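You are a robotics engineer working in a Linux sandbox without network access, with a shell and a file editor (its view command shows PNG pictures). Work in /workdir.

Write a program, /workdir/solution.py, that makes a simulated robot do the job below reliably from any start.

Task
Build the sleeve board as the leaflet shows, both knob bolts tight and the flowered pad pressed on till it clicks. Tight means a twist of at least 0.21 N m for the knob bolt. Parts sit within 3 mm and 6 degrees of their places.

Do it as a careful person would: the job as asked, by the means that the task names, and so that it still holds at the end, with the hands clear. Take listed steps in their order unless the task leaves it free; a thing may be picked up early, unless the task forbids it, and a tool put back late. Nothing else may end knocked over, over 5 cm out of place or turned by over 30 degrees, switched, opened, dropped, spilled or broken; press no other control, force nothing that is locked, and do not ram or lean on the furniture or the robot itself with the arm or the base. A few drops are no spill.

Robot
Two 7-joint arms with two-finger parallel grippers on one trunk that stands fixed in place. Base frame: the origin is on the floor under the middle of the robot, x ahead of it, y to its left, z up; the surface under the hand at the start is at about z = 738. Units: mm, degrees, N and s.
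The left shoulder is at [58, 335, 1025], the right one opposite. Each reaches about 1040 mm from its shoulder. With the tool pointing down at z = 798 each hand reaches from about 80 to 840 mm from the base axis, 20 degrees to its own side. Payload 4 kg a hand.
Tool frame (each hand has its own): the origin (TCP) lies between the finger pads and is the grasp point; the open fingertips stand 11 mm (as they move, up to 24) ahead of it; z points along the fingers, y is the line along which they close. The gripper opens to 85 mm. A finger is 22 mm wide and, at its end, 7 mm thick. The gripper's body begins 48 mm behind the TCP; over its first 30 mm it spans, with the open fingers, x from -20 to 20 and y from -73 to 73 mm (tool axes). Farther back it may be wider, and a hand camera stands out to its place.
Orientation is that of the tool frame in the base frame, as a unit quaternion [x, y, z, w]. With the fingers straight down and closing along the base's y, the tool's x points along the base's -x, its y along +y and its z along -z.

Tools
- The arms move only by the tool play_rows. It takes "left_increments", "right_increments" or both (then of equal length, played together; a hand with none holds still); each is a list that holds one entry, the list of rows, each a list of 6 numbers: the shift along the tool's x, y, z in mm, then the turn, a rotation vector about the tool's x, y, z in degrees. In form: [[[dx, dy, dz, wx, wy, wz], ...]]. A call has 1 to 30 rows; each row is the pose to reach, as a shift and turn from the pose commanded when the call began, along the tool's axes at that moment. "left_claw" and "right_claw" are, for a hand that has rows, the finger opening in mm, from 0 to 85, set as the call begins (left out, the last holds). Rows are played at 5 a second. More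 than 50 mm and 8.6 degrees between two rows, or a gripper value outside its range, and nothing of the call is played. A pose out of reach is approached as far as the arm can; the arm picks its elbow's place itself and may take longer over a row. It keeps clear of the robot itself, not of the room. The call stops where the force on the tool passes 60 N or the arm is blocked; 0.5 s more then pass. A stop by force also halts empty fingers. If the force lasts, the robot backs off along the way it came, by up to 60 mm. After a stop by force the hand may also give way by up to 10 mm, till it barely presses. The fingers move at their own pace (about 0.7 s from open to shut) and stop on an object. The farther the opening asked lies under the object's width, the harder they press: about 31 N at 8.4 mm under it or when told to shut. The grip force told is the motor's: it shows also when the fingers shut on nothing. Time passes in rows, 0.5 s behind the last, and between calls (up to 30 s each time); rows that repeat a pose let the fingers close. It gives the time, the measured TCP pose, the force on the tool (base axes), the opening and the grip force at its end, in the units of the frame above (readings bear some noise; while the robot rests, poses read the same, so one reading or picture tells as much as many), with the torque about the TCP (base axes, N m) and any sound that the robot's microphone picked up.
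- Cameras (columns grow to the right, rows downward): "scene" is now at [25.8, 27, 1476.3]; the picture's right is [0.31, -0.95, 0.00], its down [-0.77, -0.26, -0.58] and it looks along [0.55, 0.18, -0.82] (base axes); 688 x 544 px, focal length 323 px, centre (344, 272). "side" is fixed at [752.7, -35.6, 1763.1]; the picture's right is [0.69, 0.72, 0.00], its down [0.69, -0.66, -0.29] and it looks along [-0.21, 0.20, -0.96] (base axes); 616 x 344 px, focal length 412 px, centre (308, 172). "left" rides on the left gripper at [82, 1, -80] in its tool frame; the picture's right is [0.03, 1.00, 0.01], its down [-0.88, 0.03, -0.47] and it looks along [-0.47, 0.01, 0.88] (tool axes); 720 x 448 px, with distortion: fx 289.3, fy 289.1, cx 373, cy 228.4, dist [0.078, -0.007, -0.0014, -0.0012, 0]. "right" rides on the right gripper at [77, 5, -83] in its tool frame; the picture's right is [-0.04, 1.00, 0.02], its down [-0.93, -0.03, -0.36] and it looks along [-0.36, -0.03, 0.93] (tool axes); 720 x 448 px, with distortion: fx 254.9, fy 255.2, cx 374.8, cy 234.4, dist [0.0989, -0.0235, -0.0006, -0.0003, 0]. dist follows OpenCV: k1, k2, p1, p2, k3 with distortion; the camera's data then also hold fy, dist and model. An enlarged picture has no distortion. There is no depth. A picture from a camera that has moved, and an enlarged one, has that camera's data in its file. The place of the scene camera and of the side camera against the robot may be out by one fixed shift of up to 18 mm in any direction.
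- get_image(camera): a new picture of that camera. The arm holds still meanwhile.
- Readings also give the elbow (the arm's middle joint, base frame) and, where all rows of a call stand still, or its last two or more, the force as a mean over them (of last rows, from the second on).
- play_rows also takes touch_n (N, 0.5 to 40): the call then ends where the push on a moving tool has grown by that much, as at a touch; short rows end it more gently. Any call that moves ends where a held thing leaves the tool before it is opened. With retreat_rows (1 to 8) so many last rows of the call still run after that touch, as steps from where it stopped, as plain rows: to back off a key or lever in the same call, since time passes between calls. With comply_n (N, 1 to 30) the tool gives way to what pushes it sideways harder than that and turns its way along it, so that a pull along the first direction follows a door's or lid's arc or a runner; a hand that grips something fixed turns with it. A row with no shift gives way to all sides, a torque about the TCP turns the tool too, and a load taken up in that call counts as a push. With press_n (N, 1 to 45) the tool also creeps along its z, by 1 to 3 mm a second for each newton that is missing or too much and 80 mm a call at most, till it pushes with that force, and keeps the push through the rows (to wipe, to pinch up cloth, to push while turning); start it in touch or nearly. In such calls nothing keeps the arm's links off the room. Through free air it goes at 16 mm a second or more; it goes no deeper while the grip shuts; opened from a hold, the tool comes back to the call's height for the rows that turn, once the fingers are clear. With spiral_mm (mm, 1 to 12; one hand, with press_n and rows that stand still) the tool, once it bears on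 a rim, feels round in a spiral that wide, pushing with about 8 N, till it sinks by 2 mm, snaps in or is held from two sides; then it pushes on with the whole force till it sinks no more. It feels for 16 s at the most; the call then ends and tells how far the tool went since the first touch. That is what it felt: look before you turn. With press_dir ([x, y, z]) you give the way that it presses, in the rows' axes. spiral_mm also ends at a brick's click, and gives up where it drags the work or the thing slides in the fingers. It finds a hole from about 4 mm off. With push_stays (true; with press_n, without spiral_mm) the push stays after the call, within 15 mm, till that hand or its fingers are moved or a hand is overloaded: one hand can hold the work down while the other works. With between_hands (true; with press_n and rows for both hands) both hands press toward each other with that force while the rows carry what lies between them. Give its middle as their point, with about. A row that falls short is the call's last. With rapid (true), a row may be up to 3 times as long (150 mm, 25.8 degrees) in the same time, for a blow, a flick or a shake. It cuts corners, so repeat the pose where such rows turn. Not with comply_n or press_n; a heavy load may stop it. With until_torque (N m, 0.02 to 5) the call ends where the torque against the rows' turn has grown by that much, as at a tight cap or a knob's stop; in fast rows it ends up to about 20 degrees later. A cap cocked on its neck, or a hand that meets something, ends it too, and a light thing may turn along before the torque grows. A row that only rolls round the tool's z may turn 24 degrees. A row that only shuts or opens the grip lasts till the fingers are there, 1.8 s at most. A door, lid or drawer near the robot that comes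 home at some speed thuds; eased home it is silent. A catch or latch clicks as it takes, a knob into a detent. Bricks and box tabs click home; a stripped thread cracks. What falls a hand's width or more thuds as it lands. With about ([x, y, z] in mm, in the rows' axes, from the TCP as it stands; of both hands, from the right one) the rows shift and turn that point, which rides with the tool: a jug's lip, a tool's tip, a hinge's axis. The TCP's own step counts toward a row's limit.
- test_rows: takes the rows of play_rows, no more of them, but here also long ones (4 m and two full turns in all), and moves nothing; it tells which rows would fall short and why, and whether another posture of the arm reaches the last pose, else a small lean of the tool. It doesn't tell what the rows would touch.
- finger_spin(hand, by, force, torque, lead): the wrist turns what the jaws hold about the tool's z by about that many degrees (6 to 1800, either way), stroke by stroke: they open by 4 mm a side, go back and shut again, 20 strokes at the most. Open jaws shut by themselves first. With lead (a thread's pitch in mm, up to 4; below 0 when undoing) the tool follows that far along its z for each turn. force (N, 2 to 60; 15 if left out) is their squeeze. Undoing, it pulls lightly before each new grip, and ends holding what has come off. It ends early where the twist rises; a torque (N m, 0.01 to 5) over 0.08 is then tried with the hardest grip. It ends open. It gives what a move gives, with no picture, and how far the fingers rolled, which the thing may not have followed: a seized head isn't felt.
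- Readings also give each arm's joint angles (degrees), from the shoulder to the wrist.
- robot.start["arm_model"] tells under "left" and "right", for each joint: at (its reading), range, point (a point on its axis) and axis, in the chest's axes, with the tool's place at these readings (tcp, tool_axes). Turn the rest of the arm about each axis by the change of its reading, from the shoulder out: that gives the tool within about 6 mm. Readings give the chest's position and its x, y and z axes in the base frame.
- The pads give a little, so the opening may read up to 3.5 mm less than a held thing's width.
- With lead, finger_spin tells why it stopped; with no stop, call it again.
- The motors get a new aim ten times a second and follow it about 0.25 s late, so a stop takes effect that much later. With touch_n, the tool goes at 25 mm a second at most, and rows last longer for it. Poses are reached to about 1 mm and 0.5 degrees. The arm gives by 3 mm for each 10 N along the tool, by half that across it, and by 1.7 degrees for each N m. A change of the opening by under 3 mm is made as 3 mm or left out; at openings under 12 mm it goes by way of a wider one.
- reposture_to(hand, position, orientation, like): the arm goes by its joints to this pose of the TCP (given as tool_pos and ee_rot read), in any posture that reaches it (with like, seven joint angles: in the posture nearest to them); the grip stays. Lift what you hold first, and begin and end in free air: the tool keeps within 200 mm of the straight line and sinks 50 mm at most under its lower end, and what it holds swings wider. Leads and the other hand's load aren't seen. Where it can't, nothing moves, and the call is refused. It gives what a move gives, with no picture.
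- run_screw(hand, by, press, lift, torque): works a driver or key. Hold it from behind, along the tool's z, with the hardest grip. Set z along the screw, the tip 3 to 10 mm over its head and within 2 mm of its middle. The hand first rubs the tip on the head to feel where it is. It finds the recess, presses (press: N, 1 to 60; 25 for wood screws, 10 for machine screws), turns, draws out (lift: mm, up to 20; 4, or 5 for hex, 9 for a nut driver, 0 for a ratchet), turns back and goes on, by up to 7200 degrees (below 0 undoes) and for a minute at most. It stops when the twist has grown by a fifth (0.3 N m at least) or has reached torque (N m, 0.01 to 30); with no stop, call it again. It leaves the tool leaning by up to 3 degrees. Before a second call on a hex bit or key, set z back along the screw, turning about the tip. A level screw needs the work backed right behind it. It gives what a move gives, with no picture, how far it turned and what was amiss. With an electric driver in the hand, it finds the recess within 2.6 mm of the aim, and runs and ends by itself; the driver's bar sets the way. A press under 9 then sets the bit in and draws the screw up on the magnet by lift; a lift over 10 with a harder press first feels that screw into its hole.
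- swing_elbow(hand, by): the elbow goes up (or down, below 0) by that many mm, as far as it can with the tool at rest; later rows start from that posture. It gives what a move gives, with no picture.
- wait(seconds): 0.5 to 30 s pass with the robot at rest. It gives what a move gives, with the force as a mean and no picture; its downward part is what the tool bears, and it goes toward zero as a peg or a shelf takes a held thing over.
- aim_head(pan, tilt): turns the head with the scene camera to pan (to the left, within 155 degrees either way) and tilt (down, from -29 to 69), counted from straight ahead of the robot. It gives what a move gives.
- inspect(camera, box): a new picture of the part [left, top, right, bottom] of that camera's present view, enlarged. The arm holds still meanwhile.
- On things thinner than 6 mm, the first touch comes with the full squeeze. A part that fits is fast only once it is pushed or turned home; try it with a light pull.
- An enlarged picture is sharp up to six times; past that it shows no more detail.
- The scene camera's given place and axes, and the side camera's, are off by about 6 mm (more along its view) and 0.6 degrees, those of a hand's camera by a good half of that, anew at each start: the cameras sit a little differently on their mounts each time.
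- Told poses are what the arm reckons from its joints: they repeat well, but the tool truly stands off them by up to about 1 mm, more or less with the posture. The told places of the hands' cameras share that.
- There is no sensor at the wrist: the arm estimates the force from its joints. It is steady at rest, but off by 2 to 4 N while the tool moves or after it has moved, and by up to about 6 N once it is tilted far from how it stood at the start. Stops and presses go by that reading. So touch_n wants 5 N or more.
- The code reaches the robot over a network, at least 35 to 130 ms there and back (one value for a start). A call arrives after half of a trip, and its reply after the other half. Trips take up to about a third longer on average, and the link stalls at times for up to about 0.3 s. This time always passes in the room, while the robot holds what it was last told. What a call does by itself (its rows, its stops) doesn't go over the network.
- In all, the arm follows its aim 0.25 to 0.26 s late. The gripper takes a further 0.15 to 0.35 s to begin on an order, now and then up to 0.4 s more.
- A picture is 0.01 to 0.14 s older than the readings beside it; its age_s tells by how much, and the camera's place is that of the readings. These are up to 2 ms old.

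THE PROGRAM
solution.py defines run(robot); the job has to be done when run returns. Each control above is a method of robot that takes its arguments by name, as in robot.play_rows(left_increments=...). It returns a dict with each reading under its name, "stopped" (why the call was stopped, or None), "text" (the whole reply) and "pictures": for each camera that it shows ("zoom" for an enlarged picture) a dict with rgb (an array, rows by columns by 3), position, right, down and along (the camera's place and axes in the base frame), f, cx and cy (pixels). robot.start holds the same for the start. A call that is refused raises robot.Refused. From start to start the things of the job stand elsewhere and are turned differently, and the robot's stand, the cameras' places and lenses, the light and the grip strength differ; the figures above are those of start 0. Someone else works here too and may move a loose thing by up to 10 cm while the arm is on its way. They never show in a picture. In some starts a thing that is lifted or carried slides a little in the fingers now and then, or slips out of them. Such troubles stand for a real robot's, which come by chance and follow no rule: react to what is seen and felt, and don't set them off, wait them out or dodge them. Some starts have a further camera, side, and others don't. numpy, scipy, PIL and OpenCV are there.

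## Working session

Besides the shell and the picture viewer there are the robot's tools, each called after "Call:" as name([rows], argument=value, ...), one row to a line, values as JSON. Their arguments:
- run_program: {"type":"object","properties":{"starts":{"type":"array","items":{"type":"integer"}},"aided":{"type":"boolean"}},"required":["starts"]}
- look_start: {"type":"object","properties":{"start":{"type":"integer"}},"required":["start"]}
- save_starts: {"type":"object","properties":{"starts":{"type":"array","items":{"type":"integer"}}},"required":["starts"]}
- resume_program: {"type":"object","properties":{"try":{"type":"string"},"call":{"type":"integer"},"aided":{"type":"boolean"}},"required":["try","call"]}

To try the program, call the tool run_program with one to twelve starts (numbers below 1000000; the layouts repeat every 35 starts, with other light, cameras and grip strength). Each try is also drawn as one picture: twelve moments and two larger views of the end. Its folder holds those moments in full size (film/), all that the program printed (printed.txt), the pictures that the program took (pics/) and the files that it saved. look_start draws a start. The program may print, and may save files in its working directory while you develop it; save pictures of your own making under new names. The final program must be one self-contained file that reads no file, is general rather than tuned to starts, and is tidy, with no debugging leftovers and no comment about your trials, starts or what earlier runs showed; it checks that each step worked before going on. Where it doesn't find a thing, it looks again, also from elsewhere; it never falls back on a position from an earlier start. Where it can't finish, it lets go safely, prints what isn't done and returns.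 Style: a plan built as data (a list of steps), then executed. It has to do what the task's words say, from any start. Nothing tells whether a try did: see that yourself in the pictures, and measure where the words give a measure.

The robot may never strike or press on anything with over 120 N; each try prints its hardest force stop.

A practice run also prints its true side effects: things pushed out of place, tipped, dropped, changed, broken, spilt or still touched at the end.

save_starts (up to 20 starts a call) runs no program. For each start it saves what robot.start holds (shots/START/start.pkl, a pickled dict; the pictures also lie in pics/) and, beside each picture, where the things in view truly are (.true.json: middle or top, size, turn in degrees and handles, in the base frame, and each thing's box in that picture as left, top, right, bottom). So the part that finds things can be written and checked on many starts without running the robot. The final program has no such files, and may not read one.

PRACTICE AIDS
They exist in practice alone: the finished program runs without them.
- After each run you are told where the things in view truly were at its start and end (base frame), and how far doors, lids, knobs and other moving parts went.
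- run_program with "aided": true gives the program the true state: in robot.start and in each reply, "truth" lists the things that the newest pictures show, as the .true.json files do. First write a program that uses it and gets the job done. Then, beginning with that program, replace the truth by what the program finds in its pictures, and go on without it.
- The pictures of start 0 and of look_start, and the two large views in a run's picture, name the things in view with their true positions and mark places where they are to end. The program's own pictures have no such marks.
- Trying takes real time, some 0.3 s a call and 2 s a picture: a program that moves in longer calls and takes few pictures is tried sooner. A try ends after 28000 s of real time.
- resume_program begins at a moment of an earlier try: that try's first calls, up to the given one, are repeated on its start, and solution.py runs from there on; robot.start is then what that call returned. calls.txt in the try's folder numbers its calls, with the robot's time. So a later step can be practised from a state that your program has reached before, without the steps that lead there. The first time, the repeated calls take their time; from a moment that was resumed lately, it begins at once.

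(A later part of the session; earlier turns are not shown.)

```bash
cd /workdir && cat src/70_survey.py
```

```text
# ---------------------------------------------------------------- finding the table and the parts

LARGE = ("board", "plank", "riser", "stand", "pad")
KIT = {**dict.fromkeys(LARGE, 1), "washer": 2, "dowel": 4, "bolt": 2}
AREA = (200, 1020), (-620, 700)     # in which things are sought

# Which pixels may show a kind of thing, by brightness, redness and greenness against the table.
LOOKS = {
    "table": lambda light, red, green: (np.abs(light + 0.1) < 0.3) & (np.abs(red) < 0.09) & (np.abs(green) < 0.05),
    "leaflet": lambda light, red, green: (light > 0.2) & (np.abs(red - 0.12) < 0.16),
    "plank": lambda light, red, green: (light > -0.2) & (red > 0.3),
    "board": lambda light, red, green: (light > -0.25) & (red > 0.3),
    "riser": lambda light, red, green: (light < 0.1) & (red > 0.25),
    "stand": lambda light, red, green: (light < 0) & (red > 0.1),
    "pad": lambda light, red, green: (light > 0.2) | (red > 0.2) | (green > 0.12),
    "dowel": lambda light, red, green: red > 0.22,
    "washer": lambda light, red, green: (red < 0.12) & (green < 0.15) & (light > -0.45),
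    "bolt": lambda light, red, green: (light < -0.35) & (red < 0.22),
}

# The round parts as cylinders (radius, from, to) on their axis; the first one has the colour above.
CYLINDERS = {"dowel": [(5.9, 0, DOWEL_H)], "washer": [(12, 0, WASHER_H)],
             "bolt": [(KNOB_R - 1, SHAFT_L, SHAFT_L + KNOB_H), (2.85, 0, SHAFT_L - 10)]}

# How they are sought: the step between places, the tilts of the axis, the step between its headings.
ATTITUDES = {"dowel": (3, (0, 45, 68, 90), 24), "washer": (2.5, [0], 360),
             "bolt": (4, (40, *range(58, 123, 8), 135, 150, 165, 178), 5)}
SURE = {"dowel": 0.6, "washer": 0.72, "bolt": 0.57}     # scores that need no closer look


def raster(step, z):
    xs, ys = (np.arange(low, high, step) for low, high in AREA)
    return np.dstack([*np.meshgrid(xs, ys, indexing="ij"), np.full((len(xs), len(ys)), z)])


def looks_like(kind, view, points):
    """For each point, whether the picture has the colour of that kind of thing there."""
    return LOOKS[kind](*np.moveaxis(sample(view.colour, view.project(points)) - view.table_colour, -1, 0))


def morph(mask, operation, size):
    return cv2.morphologyEx(mask.astype(np.uint8), operation, cv2.getStructuringElement(cv2.MORPH_ELLIPSE, (size, size)))


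def largest_patch(mask):
    labels = cv2.connectedComponents(morph(mask, cv2.MORPH_OPEN, 5))[1]
    return labels == 1 + np.bincount(labels.ravel(), minlength=2)[1:].argmax()


def find_table(bench, view):
    view.learn_table_colour(box(range(380, 800, 25), range(-350, 450, 25), [bench.level]))
    spots = raster(3, bench.level)
    bare = looks_like("table", view, spots)
    light = sample(view.colour, view.project(spots))[..., 0]
    smooth = cv2.morphologyEx(light, cv2.MORPH_GRADIENT, np.ones((3, 3))) < 0.09
    top = largest_patch(morph(bare & smooth, cv2.MORPH_CLOSE, 2))
    if top.sum() < 10000:
        raise Trouble("the table is not in view")
    bench.edges = ConvexHull(spots[top][:, :2]).equations


def find_leaflet(bench, view):
    """The leaflet leans back from its lower edge; all the room behind that is kept clear of."""
    spots = raster(3, bench.level) + 150 * X
    white = looks_like("leaflet", view, spots) & (bench.inland(spots) > 0)
    white[white] = view.shows(spots[white], bench.things)
    sheet = spots[largest_patch(morph(white, cv2.MORPH_CLOSE, 3))]
    if len(sheet) < 500:
        return
    hull = ConvexHull(sheet[:, :2])
    lengths = norm(np.diff(sheet[hull.simplices], axis=1))[:, 0]
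    frame = flat(0, 0, bench.level, heading(-hull.equations[(lengths * -hull.equations[:, 0] ** 5).argmax()]))
    local = apply(inverse(frame), sheet)
    front = local[:, 0].min()
    foot = local[local[:, 0] < front + 25, 1]
    sides = foot.min() - 5, foot.max() + 5
    corners = np.vstack([box((front - 3, front + 220), sides, [0]), box((front + 130, front + 220), sides, [295])])
    bench.things.append(Thing("leaflet", Shape([Solid(corners, False)]), frame))


def take_peak(places, scores, radius):
    """The index of the best score; the scores round that place are struck out."""
    best = scores.argmax()
    scores[norm(places - places[best]) < radius] = -1
    return best


def flat_guesses(bench, kind, view, others, height=0.0):
    """Level poses at that height, in which the upper outline of a large part lies on edges round its colour."""
    shape = SHAPES[kind]
    corners = shape.solids[0].corners
    top = corners[:, 2].max() * (0.6 if kind == "pad" else 1)
    rim = at_height(corners[ConvexHull(corners[:, :2]).vertices, :2] - shape.centre[:2], 0) * bench.scale
    spots = raster(5, bench.level + height + top * bench.scale)
    coloured = morph(looks_like(kind, view, spots), cv2.MORPH_CLOSE, 7)
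    spots = spots[cv2.distanceTransform(coloured, cv2.DIST_L2, 3) * 5 > 0.55 * rim[:, 1].max()]
    spots = spots[(bench.inland(spots) > 0) & view.shows(spots - Z * top / 2, others)]
    points, tangents = along_loop(rim, 10, 44)
    turns = np.array([rot(Z * yaw).T for yaw in range(0, 360, 3)])
    scores = np.zeros((len(spots), len(turns)))
    for first in range(0, len(spots), 40):
        some = slice(first, first + 40)
        scores[some] = view.agreement(spots[some, None, None] + points @ turns, tangents @ turns,
                                      3.5 / view.pixel_size(spots[first])).mean(-1)
    best_scores = scores.max(1)
    for _ in range(min(3, len(spots))):
        i = take_peak(spots, best_scores, 30)
        origin = pose(turns[scores[i].argmax()].T, spots[i]) @ pose(p=-np.r_[shape.centre[:2], top] * bench.scale)
        yield [turned(origin, Z * yaw, spots[i]) for yaw in range(0, 360, 90 if kind == "stand" else 180)]


def credence(bench, thing, views):
    """How well the views bear out a large part: less where it would be hidden, not at all inside another."""
    points = thing.point(thing.shape.cloud)
    shown = max(view.shows(points[::5], bench.things).mean() for view in views)
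    return match(thing, views, bench.things) * min(1, shown / 0.7) * (bench.room(points) > -6)


def lying_flat(bench, kind, views, unsized=False):
    """Yields, place by place, how a large part may lie on the table and how well a view bears that out."""
    def fitted(thing, view):
        if unsized:
            return register(thing, view, 12, bench.things)
        search(thing, [view], 8, 3, bench.things)
        fit([Body([thing], (5, 5, 0.1), (0.1, 0.1, 2))], [view], bench.things, (3, 2, 1, 0.5), slack=0)
        return thing

    for view in views:
        for guesses in flat_guesses(bench, kind, view, bench.things):
            things = [fitted(Thing(kind, SHAPES[kind], guess, bench.scale), view) for guess in guesses]
            yield {thing: credence(bench, thing, [view]) for thing in things}


def tip_to_match(thing, views, others):
    """Finds how a large part is tilted: its ends slide along the first view's sight, and it rolls."""
    for step in (8, 4, 2):
        ends = thing.point([thing.shape.centre + X * way * thing.shape.radius for way in (-1, 1)])
        sights, poses = unit(ends - views[0].eye), []
        for depths in itertools.product(spread(4 * step, step), repeat=2):
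            a, b = ends + sights * np.array(depths)[:, None]
            tipped = shifted(turned(thing.pose, swing(ends[1] - ends[0], b - a), thing.centre), (a + b) / 2 - thing.centre)
            poses += [turned(tipped, unit(b - a) * roll, (a + b) / 2) for roll in spread(3 * step, step)]
        best_pose(thing, views, poses, 0.7 * step, others)
        search(thing, views, 2 * step, step / 2, others, thing.pose[:3, :3].T)
    fit([Body([thing], (4, 4, 4), (4, 4, 2))], views, others, (3, 2, 1.5, 1, 0.5), slack=0)


def tilted_offers(bench, kind, guesses, views):
    things = [Thing(kind, SHAPES[kind], guess, bench.scale) for guess in guesses]
    for thing in things:
        tip_to_match(thing, views, bench.things)
    return {thing: credence(bench, thing, views) for thing in things}


def align_views(bench, views):
    """Makes the views agree with each other on the large parts that are known."""
    groups = [[thing] for thing in bench.loose(*LARGE)] + [bench.built]
    fit([Body(group, (1, 1, 0.1), (0, 0, 0.5)) for group in groups], views, bench.things, (4, 3, 2, 1, 0.5))


def lying_raised(bench, kind, views):
    """Like lying_flat, for a large part that has come to rest on other things, nearly level."""
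    align_views(bench, views)
    for height in (15, 50, 90):
        for guesses in itertools.islice(flat_guesses(bench, kind, views[0], bench.things, height), 2):
            yield tilted_offers(bench, kind, guesses, views)


def colour_hull(bench, kind, views, step):
    """Points in the room over the table, and how surely the views' colours put a part of that kind there."""
    grid = np.stack([raster(step, bench.level + z) for z in np.arange(step / 2, 180, step)], axis=2)
    near = sum(looks_like(kind, view, grid) for view in views) >= 2
    points = grid[near]
    sightings, unexplained, denied = np.zeros((3, len(points)))
    for view in views:
        shown, coloured = view.shows(points, bench.things), looks_like(kind, view, points)
        behind = view.eye + (points - view.eye) * (view.eye[2] - bench.level) / (view.eye[2] - points[:, 2:])
        sightings += shown & coloured
        unexplained += coloured & view.shows(behind, bench.things) & (bench.inland(behind) > 0)
        denied += shown & ~coloured
    weights = np.zeros(near.shape)
    weights[near] = (sightings >= 2) * (0.4 + 0.3 * np.minimum(unexplained, 2)) * 0.2 ** denied
    return grid, weights


def lying_anyhow(bench, kind, views, step=6):
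    """Like lying_flat, for a large part that has toppled or leans on other things."""
    def best_filled(centres, turns):
        points = centres[:, None] + body @ turns.as_matrix().transpose(0, 2, 1)
        filled = ndimage.map_coordinates(weights, ((points - grid[0, 0, 0]) / step).T, order=1).mean(0)
        return filled.max(), centres[filled.argmax()], turns[int(filled.argmax())]

    shape, chance, count = SHAPES[kind], np.random.default_rng(0), 20000
    body = (shape.cloud[::len(shape.cloud) // 90] - shape.centre) * bench.scale * (0.97, 0.9, 0.7)
    grid, weights = colour_hull(bench, kind, views, step)
    spots, masses = grid.reshape(-1, 3), ndimage.gaussian_filter(weights ** 2, 25 / step).ravel()
    flips = [rot(X * roll) @ rot(Z * yaw) for roll in range(0, 360, 90 if kind == "riser" else 180) for yaw in (0, 180)]
    for _ in range(3):
        angles = chance.uniform((0, -90, 0), (180, 90, 180), (count, 3))
        angles[:, 1] *= chance.random(count)
        centres = spots[take_peak(spots, masses, 90)] + chance.normal(0, (18, 18, 8), (count, 3))
        filled, centre, turn = best_filled(centres, Rotation.from_euler("ZYX", angles, degrees=True))
        for reach in (12, 9, 6, 4, 3, 2):
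            moves = chance.normal(0, reach, (2, 1000, 3)) * np.linspace(0, 1, 1000)[:, None]
            filled, centre, turn = best_filled(centre + moves[0], turn * Rotation.from_rotvec(moves[1] / (20, 90, 90)))
        guesses = [pose(R, centre - R @ shape.centre * bench.scale) for R in turn.as_matrix() @ flips if R[2, 2] > -0.3]
        yield tilted_offers(bench, kind, guesses if filled > 0.25 else [], views)


def add_likeliest(bench, *searches):
    """Adds the large part that the searches offer to the bench's things, if it is borne out."""
    offers = {}
    for more in itertools.chain(*searches):
        offers.update(more)
        if max(offers.values(), default=0) > 0.78:
            break
    bench.things += [thing for thing in sorted(offers, key=offers.get)[-1:] if offers[thing] > 0.58]


def relief(bench):
    """A function that gives the height of the table, or of the large part on it, under points."""
    def ground(points):
        upper, lower = (sample(layer, points[..., :2] - corner)[..., 0] for layer in layers)
        return bench.level + np.where(points[..., 2] > overhead, upper, lower)

    corner, overhead = np.array(AREA)[:, 0], bench.level + 65
    layers = np.zeros((2, *np.ptp(AREA, axis=1)[::-1]), np.float32)     # with and without what is overhead
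    solids = [thing.point(solid.corners) for thing in bench.things if thing.kind in LARGE for solid in thing.shape.solids]
    for corners in sorted(solids, key=lambda corners: corners[:, 2].max()):
        footprint = cv2.convexHull((corners[:, :2] - corner).round().astype(np.int32))
        for layer in layers[:1] if corners[:, 2].min() > overhead else layers:
            cv2.fillConvexPoly(layer, footprint, corners[:, 2].max() - bench.level)
    return ground


class RodSearch:
    """Seeks round parts of one kind, resting in any way on the table or on a large part.

    A guess is the centre of the part's first cylinder and the direction of its axis.
    """

    def __init__(self, bench, kind, views, held=False):
        self.bench, self.kind, self.views, self.held = bench, kind, views, held
        self.ground = relief(bench)
        self.middle = np.mean(CYLINDERS[kind][0][1:]) * bench.scale
        self.cylinders = np.array(CYLINDERS[kind]) * bench.scale - (0, self.middle, self.middle)
        self.radius = self.cylinders[0, 0]
        outline = []
        for r, start, end in self.cylinders:
            outline += [((0, y, z), Z) for y in (-r, r) for z in np.linspace(start, end, int((end - start) / 9) + 3)[1:-1]]
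            outline += [(r * towards(angle) + Z * (end if abs(angle) < 90 else start), towards(angle + 90))
                        for angle in (-50, -17, 17, 50, 130, 163, 197, 230) if r > 4]
        self.points, self.tangents = np.array(outline).transpose(1, 0, 2)

    def coloured(self, view, centres, radii=0.5):
        """The share of the picture round each centre that has the part's colour."""
        if view.table_colour is None:
            return np.ones(len(centres))
        probes = radii * self.radius * unit(box((-1, 1), (-1, 1), [0])) @ view.pose[:3, :3].T
        return looks_like(self.kind, view, centres[:, None] + probes).mean(1)

    def scores(self, centres, axes, tolerance, others):
        """From 0 to 1 for each guess: how well its visible outline lies on edges round the right colour."""
        total, count = np.zeros((2, len(centres)))
        for view in self.views:
            sight = unit(centres - view.eye)
            across = unit(np.cross(axes, sight))
            frames = np.stack([np.cross(axes, across) * np.sign((axes * sight).sum(1))[:, None], across, axes], axis=1)
            points = centres[:, None] + self.points @ frames
            shown = central = view.shows(centres, others)[:, None] * np.ones(len(self.points))
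            if len(centres) < 500:
                shown = view.shows(points.reshape(-1, 3) + 1.5 * Z, others).reshape(shown.shape)
            agreement = view.agreement(points, self.tangents @ frames, tolerance / view.pixel_size(centres.mean(0)))
            total += (shown * (agreement - 0.3 * central * (1 - self.coloured(view, centres))[:, None])).mean(1)
            count += shown.mean(1)
        return total / np.hypot(count, 0.8)

    def resting_heights(self, centres, axes):
        """For each guess, the height of its centre at which it touches what is under it."""
        down = unit(axes * axes[:, 2:] - Z)
        underside = [(z, r) for r, start, end in self.cylinders for z in np.linspace(start, end, int((end - start) / 8) + 2)]
        offsets = (z * axes + r * down for z, r in [(self.cylinders[0, 1], 0), *underside])
        return np.max([self.ground(centres + offset) - offset[:, 2] for offset in offsets], axis=0)

    def guesses(self):
        step, tilts, turn = ATTITUDES[self.kind]
        directions = [rot(Z * yaw) @ rot(Y * tilt) @ Z for tilt in tilts for yaw in range(0, 360, turn if tilt else 360)]
        spots = raster(step, self.bench.level).reshape(-1, 3)
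        spots = spots[self.bench.inland(spots) > 5]
        spots = np.vstack([spots, spots[self.ground(spots + Z * 200) > self.ground(spots)] + Z * 200])
        spots[:, 2] = self.ground(spots) + (1 if self.kind == "washer" else 14)
        for leaflet in self.bench.loose("leaflet"):
            spots = spots[leaflet.distance(spots) > 12]
        votes, count = np.zeros((2, len(spots)))
        for view in self.views:
            size = int(2.6 * self.radius / view.pixel_size(spots.mean(0))) + 8
            busy = sample(cv2.blur(np.float32(norm(view.directions) > 0.4), (size, size)), view.project(spots))[:, 0]
            shown = view.shows(spots, self.bench.things)
            votes += shown * np.tanh(busy / 0.1) * self.coloured(view, spots) * (1 - 0.4 * self.coloured(view, spots, 1.7))
            count += shown
        votes /= np.hypot(count, 1.5)
        spots = spots[np.argsort(-votes)[:min(220000 // len(directions), (votes > 0.15).sum() + 1)]]
        centres, axes = np.repeat(spots, len(directions), axis=0), np.tile(directions, (len(spots), 1))
        centres[:, 2] = self.resting_heights(centres, axes)
        return centres, axes, 0.6 * step

    def refine(self, centre, axis, others, reaches=(2.5, 1.8, 1.2, 0.8)):
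        """The part that fits best near a guess, and its score."""
        chance = np.random.default_rng(0)
        for reach in reaches:
            moves = chance.normal(0, reach, (2, 300, 3)) * np.linspace(0, 1.3, 300)[:, None]
            tries = centre + moves[0], unit(axis + moves[1] / np.sqrt(20 * np.abs(self.cylinders).max()))
            scores = self.scores(*tries, 0.6 * reach, others)
            if not self.held:
                gaps = tries[0][:, 2] - self.resting_heights(*tries)
                scores -= 0.04 * np.maximum(-gaps - 1.5, 0) + 0.015 * np.clip(gaps - 3, 0, 12)
            centre, axis = (values[scores.argmax()] for values in tries)
        placed = pose(rot(swing(Z, axis)), centre - axis * self.middle)
        thing = Thing(self.kind, SHAPES[self.kind], placed, self.bench.scale)
        overlap = max([3, *(-other.distance(thing.point(thing.shape.cloud)).min() for other in others)]) - 3
        twin = any(other.kind == self.kind and norm(other.centre - thing.centre) < 1.5 * self.radius for other in others)
        return thing, scores.max() - 0.1 * overlap - twin - thing.tilt / 300 * (self.kind == "washer")

    def __iter__(self):
        """Yields likely parts with their scores, the surest first."""
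        centres, axes, tolerance = self.guesses()
        things = self.bench.things
        scores = np.concatenate([self.scores(centres[i:i + 4000], axes[i:i + 4000], tolerance, things)
                                 for i in range(0, len(centres), 4000)])
        peaks = np.unique([take_peak(centres, scores, 0.7 * self.radius) for _ in range(200)])
        while len(peaks):
            scores, found = self.scores(centres[peaks], axes[peaks], tolerance, things), []
            for enough in SURE[self.kind] + np.repeat((0.1, -0.1), (6, 10)):
                i = peaks[take_peak(centres[peaks], scores, self.radius)]
                found.append((*self.refine(centres[i], axes[i], things), i))
                if max(score for _, score, _ in found) > enough:
                    break
            thing, score, i = max(found, key=lambda entry: entry[1])
            if score < 0.3:
                return
            peaks = peaks[norm(centres[peaks] - centres[i]) > 1.5 * self.radius]
            yield thing, score


def settle(bench, thing):
    """Sets a round part squarely on level ground, if it nearly rests so; True then."""
    ends = np.array([(0, 0, 0), Z * thing.shape.high[2]])
    ground = relief(bench)(thing.point(ends)[:, None] + at_height(circle(0, 0, 2, 6), 0)).max(1)
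    level = laid_level(thing, ground[0])
    off = np.abs(level.point(ends) - thing.point(ends))[:, 2].max()
    nearly = off < 5.5 and np.ptp(ground) < 1 if thing.lies else off < 3.5
    if nearly:
        thing.pose = level.pose
    return nearly


def lacking(bench):
    return [kind for kind, count in KIT.items() if sum(thing.kind == kind for thing in bench.things) < count]


def take_stock(bench, views, trusting=True):
    """Adds the lacking things that the views clearly show; returns the doubtful ones, the likeliest first."""
    spots = raster(20, bench.level)
    for view in views:
        view.learn_table_colour(spots[bench.inland(spots) > 10], bench.things)
    for kind in (kind for kind in lacking(bench) if kind in LARGE):
        add_likeliest(bench, *(seek(bench, kind, views) for seek in (lying_flat, lying_raised, lying_anyhow)))
    if trusting and not bench.loose("leaflet"):
        find_leaflet(bench, views[0])
    align_views(bench, views)
    for view, thing in itertools.product(views, bench.besides(*bench.loose("leaflet"))):
        view.discount(thing, bench.things)
    doubts = {}
    for kind in (kind for kind in lacking(bench) if kind not in LARGE):
        for thing, score in itertools.islice(RodSearch(bench, kind, views), KIT[kind] + 2):
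            if score < SURE[kind] or not trusting or any(norm(thing.centre - spot) < 25 for spot in bench.mistaken):
                doubts[thing] = SURE[kind] - score
                continue
            settle(bench, thing)
            bench.things.append(thing)
            for view in views:
                view.discount(thing, bench.things)
            if kind not in lacking(bench):
                break
    return sorted(doubts, key=doubts.get)
```

```bash
cd /workdir && cat src/72_calibrate.py src/78_measure.py
```

```text
# ---------------------------------------------------------------- looking about

def looking_at(arm, point, yaw, pitch, distance, aside=0):
    """The tool pose that has the point so far ahead of the hand's camera, and so far to its right."""
    R = downward(yaw) @ rot(Y * pitch)
    return pose(R, point - R @ apply(arm.camera.seat, (aside, 0, distance)))


def lookout(bench, arm, point, turn, pitch, distance, aside):
    """A free pose like the one asked for, from which the hand looks down on the point, or None."""
    yaw = heading(point - arm.shoulder) + turn * arm.side
    for more_pitch, way in itertools.product((0, -20, 20), (1, -1)):
        tool = arm.within_reach(looking_at(arm, point, yaw, pitch + more_pitch, distance, way * aside), 705)
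        x, y, z = apply(inverse(tool @ arm.camera.seat), point)
        in_view = abs(x) < 0.8 * z and -0.5 * z < y < 0.2 * z
        if in_view and arm.strain(tool[None])[0] < arm.BALK and bench.hand_room(arm, tool, 85) > 45:
            return tool
    return None


def go_looking(bench, arm, point, view_from):
    """Takes the hand to a lookout; False if there is none, or no way to it."""
    tool = lookout(bench, arm, point, *view_from)
    way = tool is not None and bench.way_to(arm, tool, 85)
    return bool(way) and not arm.play(way, 85)


def watch_from_aside(bench, arm, point):
    """Brings the hand's camera near the point, to look across the sight of the other one, if it can."""
    busy = bench.rig.other(arm)
    body, sight = busy.body(), unit(point - busy.camera.pose[:3, 3])
    tools = np.array([looking_at(arm, point, *view_from)
                      for view_from in itertools.product(range(0, 360, 15), (-40, -25, -10), (260, 330, 400))])
    eyes = (tools @ arm.camera.seat)[:, :3, 3]
    wrists = arm.to_wrist(tools) + arm.shoulder - busy.to_wrist(busy.tool) - busy.shoulder
    costs = arm.strain(tools) + 2 * (unit(point - eyes) @ sight) ** 2 + norm(point - eyes) / 400
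    costs[wrists[:, 1] * arm.side < 220] = np.inf
    for i in costs.argsort()[:np.isfinite(costs).sum()]:
        hidden = any(thing.hides(eyes[i], point[None], 1)[0] for thing in (body, *bench.loose("leaflet")))
        hand = apply(tools[i], arm.outside(85)[0][::5])
        if not hidden and body.distance(hand).min() > 80 and bench.hand_room(arm, tools[i], 85) > 50:
            way = bench.way_to(arm, tools[i], 85)
            if way:
                arm.play(way, 85)
                return


def views_of(bench, points, margin):
    """Enlarged pictures of the points from every camera that has a free sight of some of them."""
    points = np.atleast_2d(points)
    cameras = (bench.rig.head, *(arm.camera for arm in bench.rig.arms))
    return [camera.look(points, margin) for camera in cameras if camera.sees(points)]


def overview(bench, with_hands=True):
    """Sharp views of the whole table, with the arms out of the way."""
    rig = bench.rig
    for arm in rig.arms:
        bench.rest(arm)
    find_table(bench, rig.head.look())
    spots = raster(30, bench.level)
    table = spots[bench.inland(spots) > 0]
    views = [rig.head.mosaic(table)]
    find_table(bench, views[0])
    for arm in rig.arms if with_hands else ():
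        arm.set_fingers(85)
        views.append(arm.camera.mosaic(box((260, 900), (-520 * arm.side, 420 * arm.side), [bench.level]), (2, 2)))
    return views


def closer_looks(bench, point, distance):
    """Takes the nearer hand's camera to two sides of a point, and yields it there."""
    arm = bench.rig.nearest(point)
    bench.rest(bench.rig.other(arm))
    for turns in ((-35, -10, -70), (35, 10, 70)):
        if any(go_looking(bench, arm, point, (turn, 35, distance, -0.38 * distance * np.sign(turn))) for turn in turns):
            yield arm.camera


def resolve(bench, doubtful):
    """Looks at doubtful things from near by, and adds those that are really there."""
    for thing in doubtful:
        if thing.kind in lacking(bench):
            points = some_points(thing)
            views = [camera.look(points, 35) for camera in closer_looks(bench, thing.centre, 220)]
            if views and bench.rig.head.sees(points):
                views.append(bench.rig.head.look(points, 35))
            if len(views) > 1 and locate(bench, thing, views) and bench.room(thing.centre[None], table=False) > -0.5:
                bench.things.append(thing)


def relocate_work(bench, view):
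    """Finds the plank again with all that sits on it; False if it is not to be seen."""
    deck, others, before = bench.deck, bench.besides(*bench.built), bench.deck.pose
    best = 0.5, before
    for guess in itertools.chain([before], *flat_guesses(bench, deck.kind, view, others, before[2, 3] - bench.level)):
        if best[0] < 0.78 and guess[:3, 0] @ before[:3, 0] > 0:     # its two ends may look alike
            bench.move_work(deck, guess)
            copy = deck.at(guess)
            search(copy, [view], 8, 3, bench.besides(deck))
            bench.move_work(deck, copy.pose)
            fit([Body(bench.built, (5, 5, 0), (0, 0, 2))], [view], others, (3, 2, 1, 0.5), slack=0)
            quality = np.mean([match(part, [view], bench.things) for part in (bench.plank, deck)])
            best = max(best, (quality, deck.pose), key=lambda entry: entry[0])
    bench.move_work(deck, best[1])
    return best[0] > 0.5


def survey(bench):
    """Finds all loose things anew, looking from nearer by for those that do not show at once."""
    views = overview(bench)
    bench.things = bench.built + bench.loose("leaflet")
    in_sight = relocate_work(bench, views[0])
    doubtful = take_stock(bench, views)
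    if not in_sight:     # a dropped part, known only now, may cover it
        follow_work(bench, views_of(bench, some_points(bench.plank), 60))
    resolve(bench, doubtful)
    for region in box((450, 720), (-330, -30, 270, 500), [bench.level]):
        if set(lacking(bench)) - {"stand"} and bench.inland(region) > -60:
            area = region + box((-150, 150), (-150, 150), [0])
            views = [camera.mosaic(area, (2, 2)) for camera in closer_looks(bench, region, 290)]
            resolve(bench, take_stock(bench, views, trusting=False)[:2] if views else [])


# ---------------------------------------------------------------- measuring the cameras' true places

CALIBRATION_VIEWS = ((-5, 25, 380, 0), (-100, 10, 220, 40), (-60, -15, 260, -110), (-30, 20, 230, 130),
                     (10, 25, 230, -130), (35, -10, 260, 110), (65, 25, 210, 0), (100, -5, 230, -40))


def calibrate_hand(bench, arm, sized):
    """Looks at a part from several sides; that gives its place and the camera's seat, and also
    the kit's scale and the table's height, unless they are known (`sized`).

    Returns the part as first believed and as measured.
    """
    def lookouts(thing, spot):
        return sum(lookout(bench, arm, thing.point(spot), *view_from) is not None for view_from in CALIBRATION_VIEWS)

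    spots = {"plank": (60, 0, PLANK_H), "stand": (0, 0, 30), "board": (60, 0, BOARD_H)}
    rough = max(bench.loose(*spots), key=lambda thing: lookouts(thing, spots[thing.kind]) + (thing.kind == "plank")
                - norm(thing.point(spots[thing.kind]) - arm.shoulder) / 200)
    thing, spot, others = rough.at(rough.pose), np.array(spots[rough.kind]), bench.besides(rough)
    arm.camera.correction = np.eye(4)
    sightings = {}
    for view_from in CALIBRATION_VIEWS:
        if go_looking(bench, arm, thing.point(spot), view_from):
            view = arm.camera.look(thing.point(spot), 100 if sightings else 190)
            copy = register(thing, view, 24 if sightings else 64, others * bool(sightings))
            if match(copy, [view]) > 0.6:
                thing = thing if sightings else copy
                sightings[view] = apply(inverse(view.pose), copy.point(spot)) / copy.scale
    while True:
        if len(sightings) < 4:
            raise Trouble(f"the {arm.name} camera does not find the {thing.kind}")
        views = list(sightings)
        rows = np.vstack([np.c_[view.told[:3, :3], view.told[:3, :3] @ sightings[view], -np.eye(3)] for view in views])
        eyes = np.ravel([-view.told[:3, 3] for view in views])
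        trust = np.array([0.15, 0.15, 0.15, 2000 * sized, 0, 0, 3 * sized])
        expected = 0, 0, 0, bench.scale, 0, 0, bench.level + spot[2] * bench.scale
        answer = np.linalg.lstsq(np.vstack([rows, np.diag(trust)]), np.r_[eyes, trust * expected], rcond=None)[0]
        misses = norm((rows @ answer - eyes).reshape(-1, 3))
        if misses.max() < 5:
            break
        del sightings[views[misses.argmax()]]
    thing.scale = answer[3]
    thing.pose = flat(*answer[4:], heading(thing.pose[:3, 0])) @ pose(p=-spot * thing.scale)
    for view in views:
        view.pose = view.told @ pose(p=answer[:3])
    fit([Body([thing], (5, 5, 0.2 if sized else 5), (0, 0, 1))], views, (), (3.5, 2.5, 1.5, 1, 0.6, 0.4, 0.3),
        scale=0.0005 if sized else 0.02, mount=(5, 0.4))
    if match(thing, views) < 0.6:
        raise Trouble(f"the pictures of the {thing.kind} disagree")
    seats = [inverse(view.told) @ view.pose for view in views]
    arm.camera.correction = pose(rot(np.mean([rotvec(T) for T in seats], axis=0)), np.mean(seats, axis=0)[:3, 3])
    if not sized:
        bench.level, bench.scale = thing.pose[2, 3], thing.scale
    bench.rest(arm)
    return rough, thing


def calibrate_head(bench, view, measured):
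    """Finds the scene camera's true place from the parts that the hands' cameras have measured."""
    rough, exact = next(iter(measured.items()))
    before, growth = inverse(flat(*rough.pose[:3, 3], heading(rough.pose[:3, 0]))), exact.scale / rough.scale

    def corrected(T):
        return exact.pose @ pose((before @ T)[:3, :3], (before @ T)[:3, 3] * growth)

    view.pose, bodies = corrected(view.pose), []
    for thing in bench.loose(*LARGE):
        T = measured[thing].pose if thing in measured else corrected(thing.pose)
        thing.pose, thing.scale = flat(*T[:2, 3], bench.level, heading(T[:3, 0])), bench.scale
        bodies.append(Body([thing], (0.05, 0.05, 0.05), (0, 0, 0.02)) if thing in measured
                      else Body([thing], (5, 5, 0.05), (0, 0, 1)))
    fit(bodies, [view], (), (5, 4, 3, 2, 1, 0.6, 0.4), mount=(10, 0.7))
    if np.mean([match(thing, [view]) for thing in bench.loose(*LARGE)]) < 0.6:
        raise Trouble("the scene camera's picture disagrees with those of the hands")
    bench.rig.head.correction = inverse(view.told) @ view.pose


def get_bearings(bench):
    """Finds the table and the large parts, and measures them and the cameras against each other."""
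    rig = bench.rig
    bench.things, bench.plank, rig.head.correction = [], None, np.eye(4)
    rig.face_table()
    view = overview(bench, with_hands=False)[0]
    for kind in LARGE:
        add_likeliest(bench, lying_flat(bench, kind, [view], unsized=not bench.things))
        bench.scale = bench.things[0].scale if bench.things else bench.scale
    if not bench.loose("plank"):
        raise Trouble("the plank is not to be seen")
    find_leaflet(bench, view)
    first, measured = rig.nearest(bench.loose("plank")[0].point(X * 60)), {}
    for arm in (first, rig.other(first)):
        measured.setdefault(*calibrate_hand(bench, arm, sized=bool(measured)))
    calibrate_head(bench, view, measured)
    bench.things = bench.loose(*LARGE)
    bench.plank = bench.loose("plank")[0]


# ---------------------------------------------------------------- measuring from near by

KNOB_TURNS = np.array([pose(rot(Z * angle)) for angle in range(0, 72, 12)])     # it has five lobes
DROOPS = [turned(np.eye(4), Y * angle, X * 140) for angle in (0, 1.5, 3, 4.5, 6)]     # of a board that is not home


def some_points(thing):
    return thing.point(thing.shape.cloud[::len(thing.shape.cloud) // 40 + 1])


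def borne_out(bench, thing, views):
    return match(thing, views, bench.things) > {"bolt": 0.33, "pad": 0.58}.get(thing.kind, 0.5)


def turn_knob_to_match(bench, bolt, views):
    bolt.pose = max(bolt.pose @ KNOB_TURNS, key=lambda T: match(bolt.at(T), views, bench.besides(bolt)))


def seek_rod(bench, thing, views, reaches, held=False):
    """Moves a round part to where it fits best near by, in any attitude."""
    rods, axis = RodSearch(bench, thing.kind, views, held), thing.pose[:3, 2]
    thing.pose = rods.refine(thing.pose[:3, 3] + axis * rods.middle, axis, bench.besides(thing), reaches)[0].pose
    if thing.kind == "bolt":
        turn_knob_to_match(bench, thing, views)


def locate(bench, thing, views):
    """Measures a loose thing anew near where it was last seen; False if it is not there."""
    if thing.shape.is_round:
        seek_rod(bench, thing, views, (5, 4, 3) * thing.lies + (2.5, 1.8, 1.2, 0.8))
    else:
        best_pose(thing, views, [thing.pose @ pose(p=X * along) for along in spread(60, 2)], 3, bench.things)
    rolling = 20 * (thing.kind == "bolt")
    if settle(bench, thing) if thing.shape.is_round else thing.tilt < 1:
        search(thing, views, 3 if thing.shape.is_round else 6, 6, bench.things)
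        body = Body([thing], (4, 4, 0.1), (rolling * thing.lies, 0, 3), rot(Z * heading(thing.pose[:3, 2])))
    else:
        body = Body([thing], (3, 3, 3), (4, 4, 3 + rolling), thing.pose[:3, :3])
    fit([body], views, bench.things, (2.5, 1.5, 1, 0.6, 0.4))
    if not thing.shape.is_round and not borne_out(bench, thing, views):
        tipped = thing.at(thing.pose)
        tip_to_match(tipped, views, bench.besides(thing))
        if match(tipped, views, bench.besides(thing)) > 0.65:
            thing.pose = tipped.pose
    return borne_out(bench, thing, views)


def examine(bench, thing):
    believed = thing.centre
    if not locate(bench, thing, views_of(bench, some_points(thing), 30)):
        bench.mistaken.append(believed)
        raise Trouble(f"the {thing.kind} is not where it was seen")


def follow_work(bench, views):
    """Measures where the work stands now; it must be near where it was."""
    deck, others = bench.deck.at(bench.deck.pose), bench.besides(bench.deck)
    search(deck, views, 7, 2, others)
    if match(deck, views, others) > match(bench.deck, views, others) + 0.1:
        bench.move_work(bench.deck, deck.pose)
    fit([Body(bench.built, (3, 3, 0), (0, 0, 1))], views, bench.things, (3, 2, 1.2, 0.7))
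    if not any(borne_out(bench, part, views) for part in (bench.deck, bench.plank)):
        raise Trouble("the work is not where it was seen")


def fit_with_work(bench, body, views):
    """Fits a body together with the parts of the work, each of which has a little play."""
    parts = [Body([part], (0.4, 0.4, 0), (0, 0, 0.15 * (not part.shape.is_round)))
             for part in bench.built if part not in body.things]
    fit([body, *parts], views, bench.things, (2, 1.2, 0.8, 0.5, 0.3))


def measure_grip(bench, arm, point):
    """Sees how the held thing sits in the fingers, and where the work stands below it."""
    held, axes = arm.held, arm.tool[:3, :3]
    points = some_points(held)
    views = views_of(bench, np.vstack([points[norm((points - point)[:, :2]) < 130], point]), 35)
    follow_work(bench, views)
    pads = apply(arm.tool, Z * (fingertip(arm.opening) - 6))
    believed, results = held.pose, []
    for reach in (0, 4, 10):
        held.pose = believed
        if reach:
            search(held, views, reach, 2 * reach, bench.things, axes.T[[2, 0, 1]], pads)
        if held.kind == "bolt":
            seek_rod(bench, held, views, (2.5, 1.8, 1.2, 0.8)[3 * (not reach):], held=True)
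        fit_with_work(bench, Body([held], (2, 0.5, 2), (1, 3, 1), axes, pads), views)
        results.append((match(held, views, bench.things), held.pose))
        if results[-1][0] > 0.8:
            break
    held.pose = max(results, key=lambda result: result[0])[1]
    if not borne_out(bench, held, views):
        raise Trouble(f"the {held.kind} does not sit in the fingers as it should")
    arm.grip = inverse(arm.tool) @ held.pose


def measure_seated(bench, seat):
    """Measures a part on the work; True if it is in its seat, though perhaps not yet home."""
    part = bench.seated.pop(seat)
    try:
        heights = [bench.on_work(seat.x, z) for z in np.arange(seat.home, min(seat.mouth, seat.release + 7), 0.7)]
        poses = [spun(T, part.pose)[0] if part.shape.is_round else T for T in heights]
        part.pose = poses[len(poses) // 2]
        views = views_of(bench, some_points(part), 35)
        follow_work(bench, views)
        results = []
        turns = {"bolt": KNOB_TURNS, "board": DROOPS}.get(part.kind, [np.eye(4)])
        for band, turn in itertools.product(np.array_split(poses, len(poses) // 12 + 1), turns):
            part.pose = band[0] @ turn
            best_pose(part, views, band @ turn, 1.0, bench.things)
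            results.append((search(part, views, 4, 0, bench.things), part.pose))
        part.pose = max(results, key=lambda result: result[0])[1]
        play = 0.1 if part.kind == "washer" else 1.0
        fit_with_work(bench, Body([part], (1.5, 1.5, 2 * play), (play, play, 10 if part.kind == "bolt" else 1)), views)
        miss = norm((part.pose - bench.on_work(seat.x, 0))[:2, 3])
        return borne_out(bench, part, views) and miss < (5 if part.kind in ("bolt", "pad") else 3) and part.tilt < 10
    finally:
        bench.seated[seat] = part


def confirm_seated(bench, seat):
    """Has a part that is not in its seat count as loose again."""
    point = bench.on_work(seat.x, seat.mouth)[:3, 3]
    for arm in bench.rig.arms:
        if apart(arm.tool, arm.watch) < 10:
            watch_from_aside(bench, arm, point)
    if not (measure_seated(bench, seat) or measure_seated(bench, seat)):
        del bench.seated[seat]
        raise Trouble(f"the {seat.kind} is not in its place")
```

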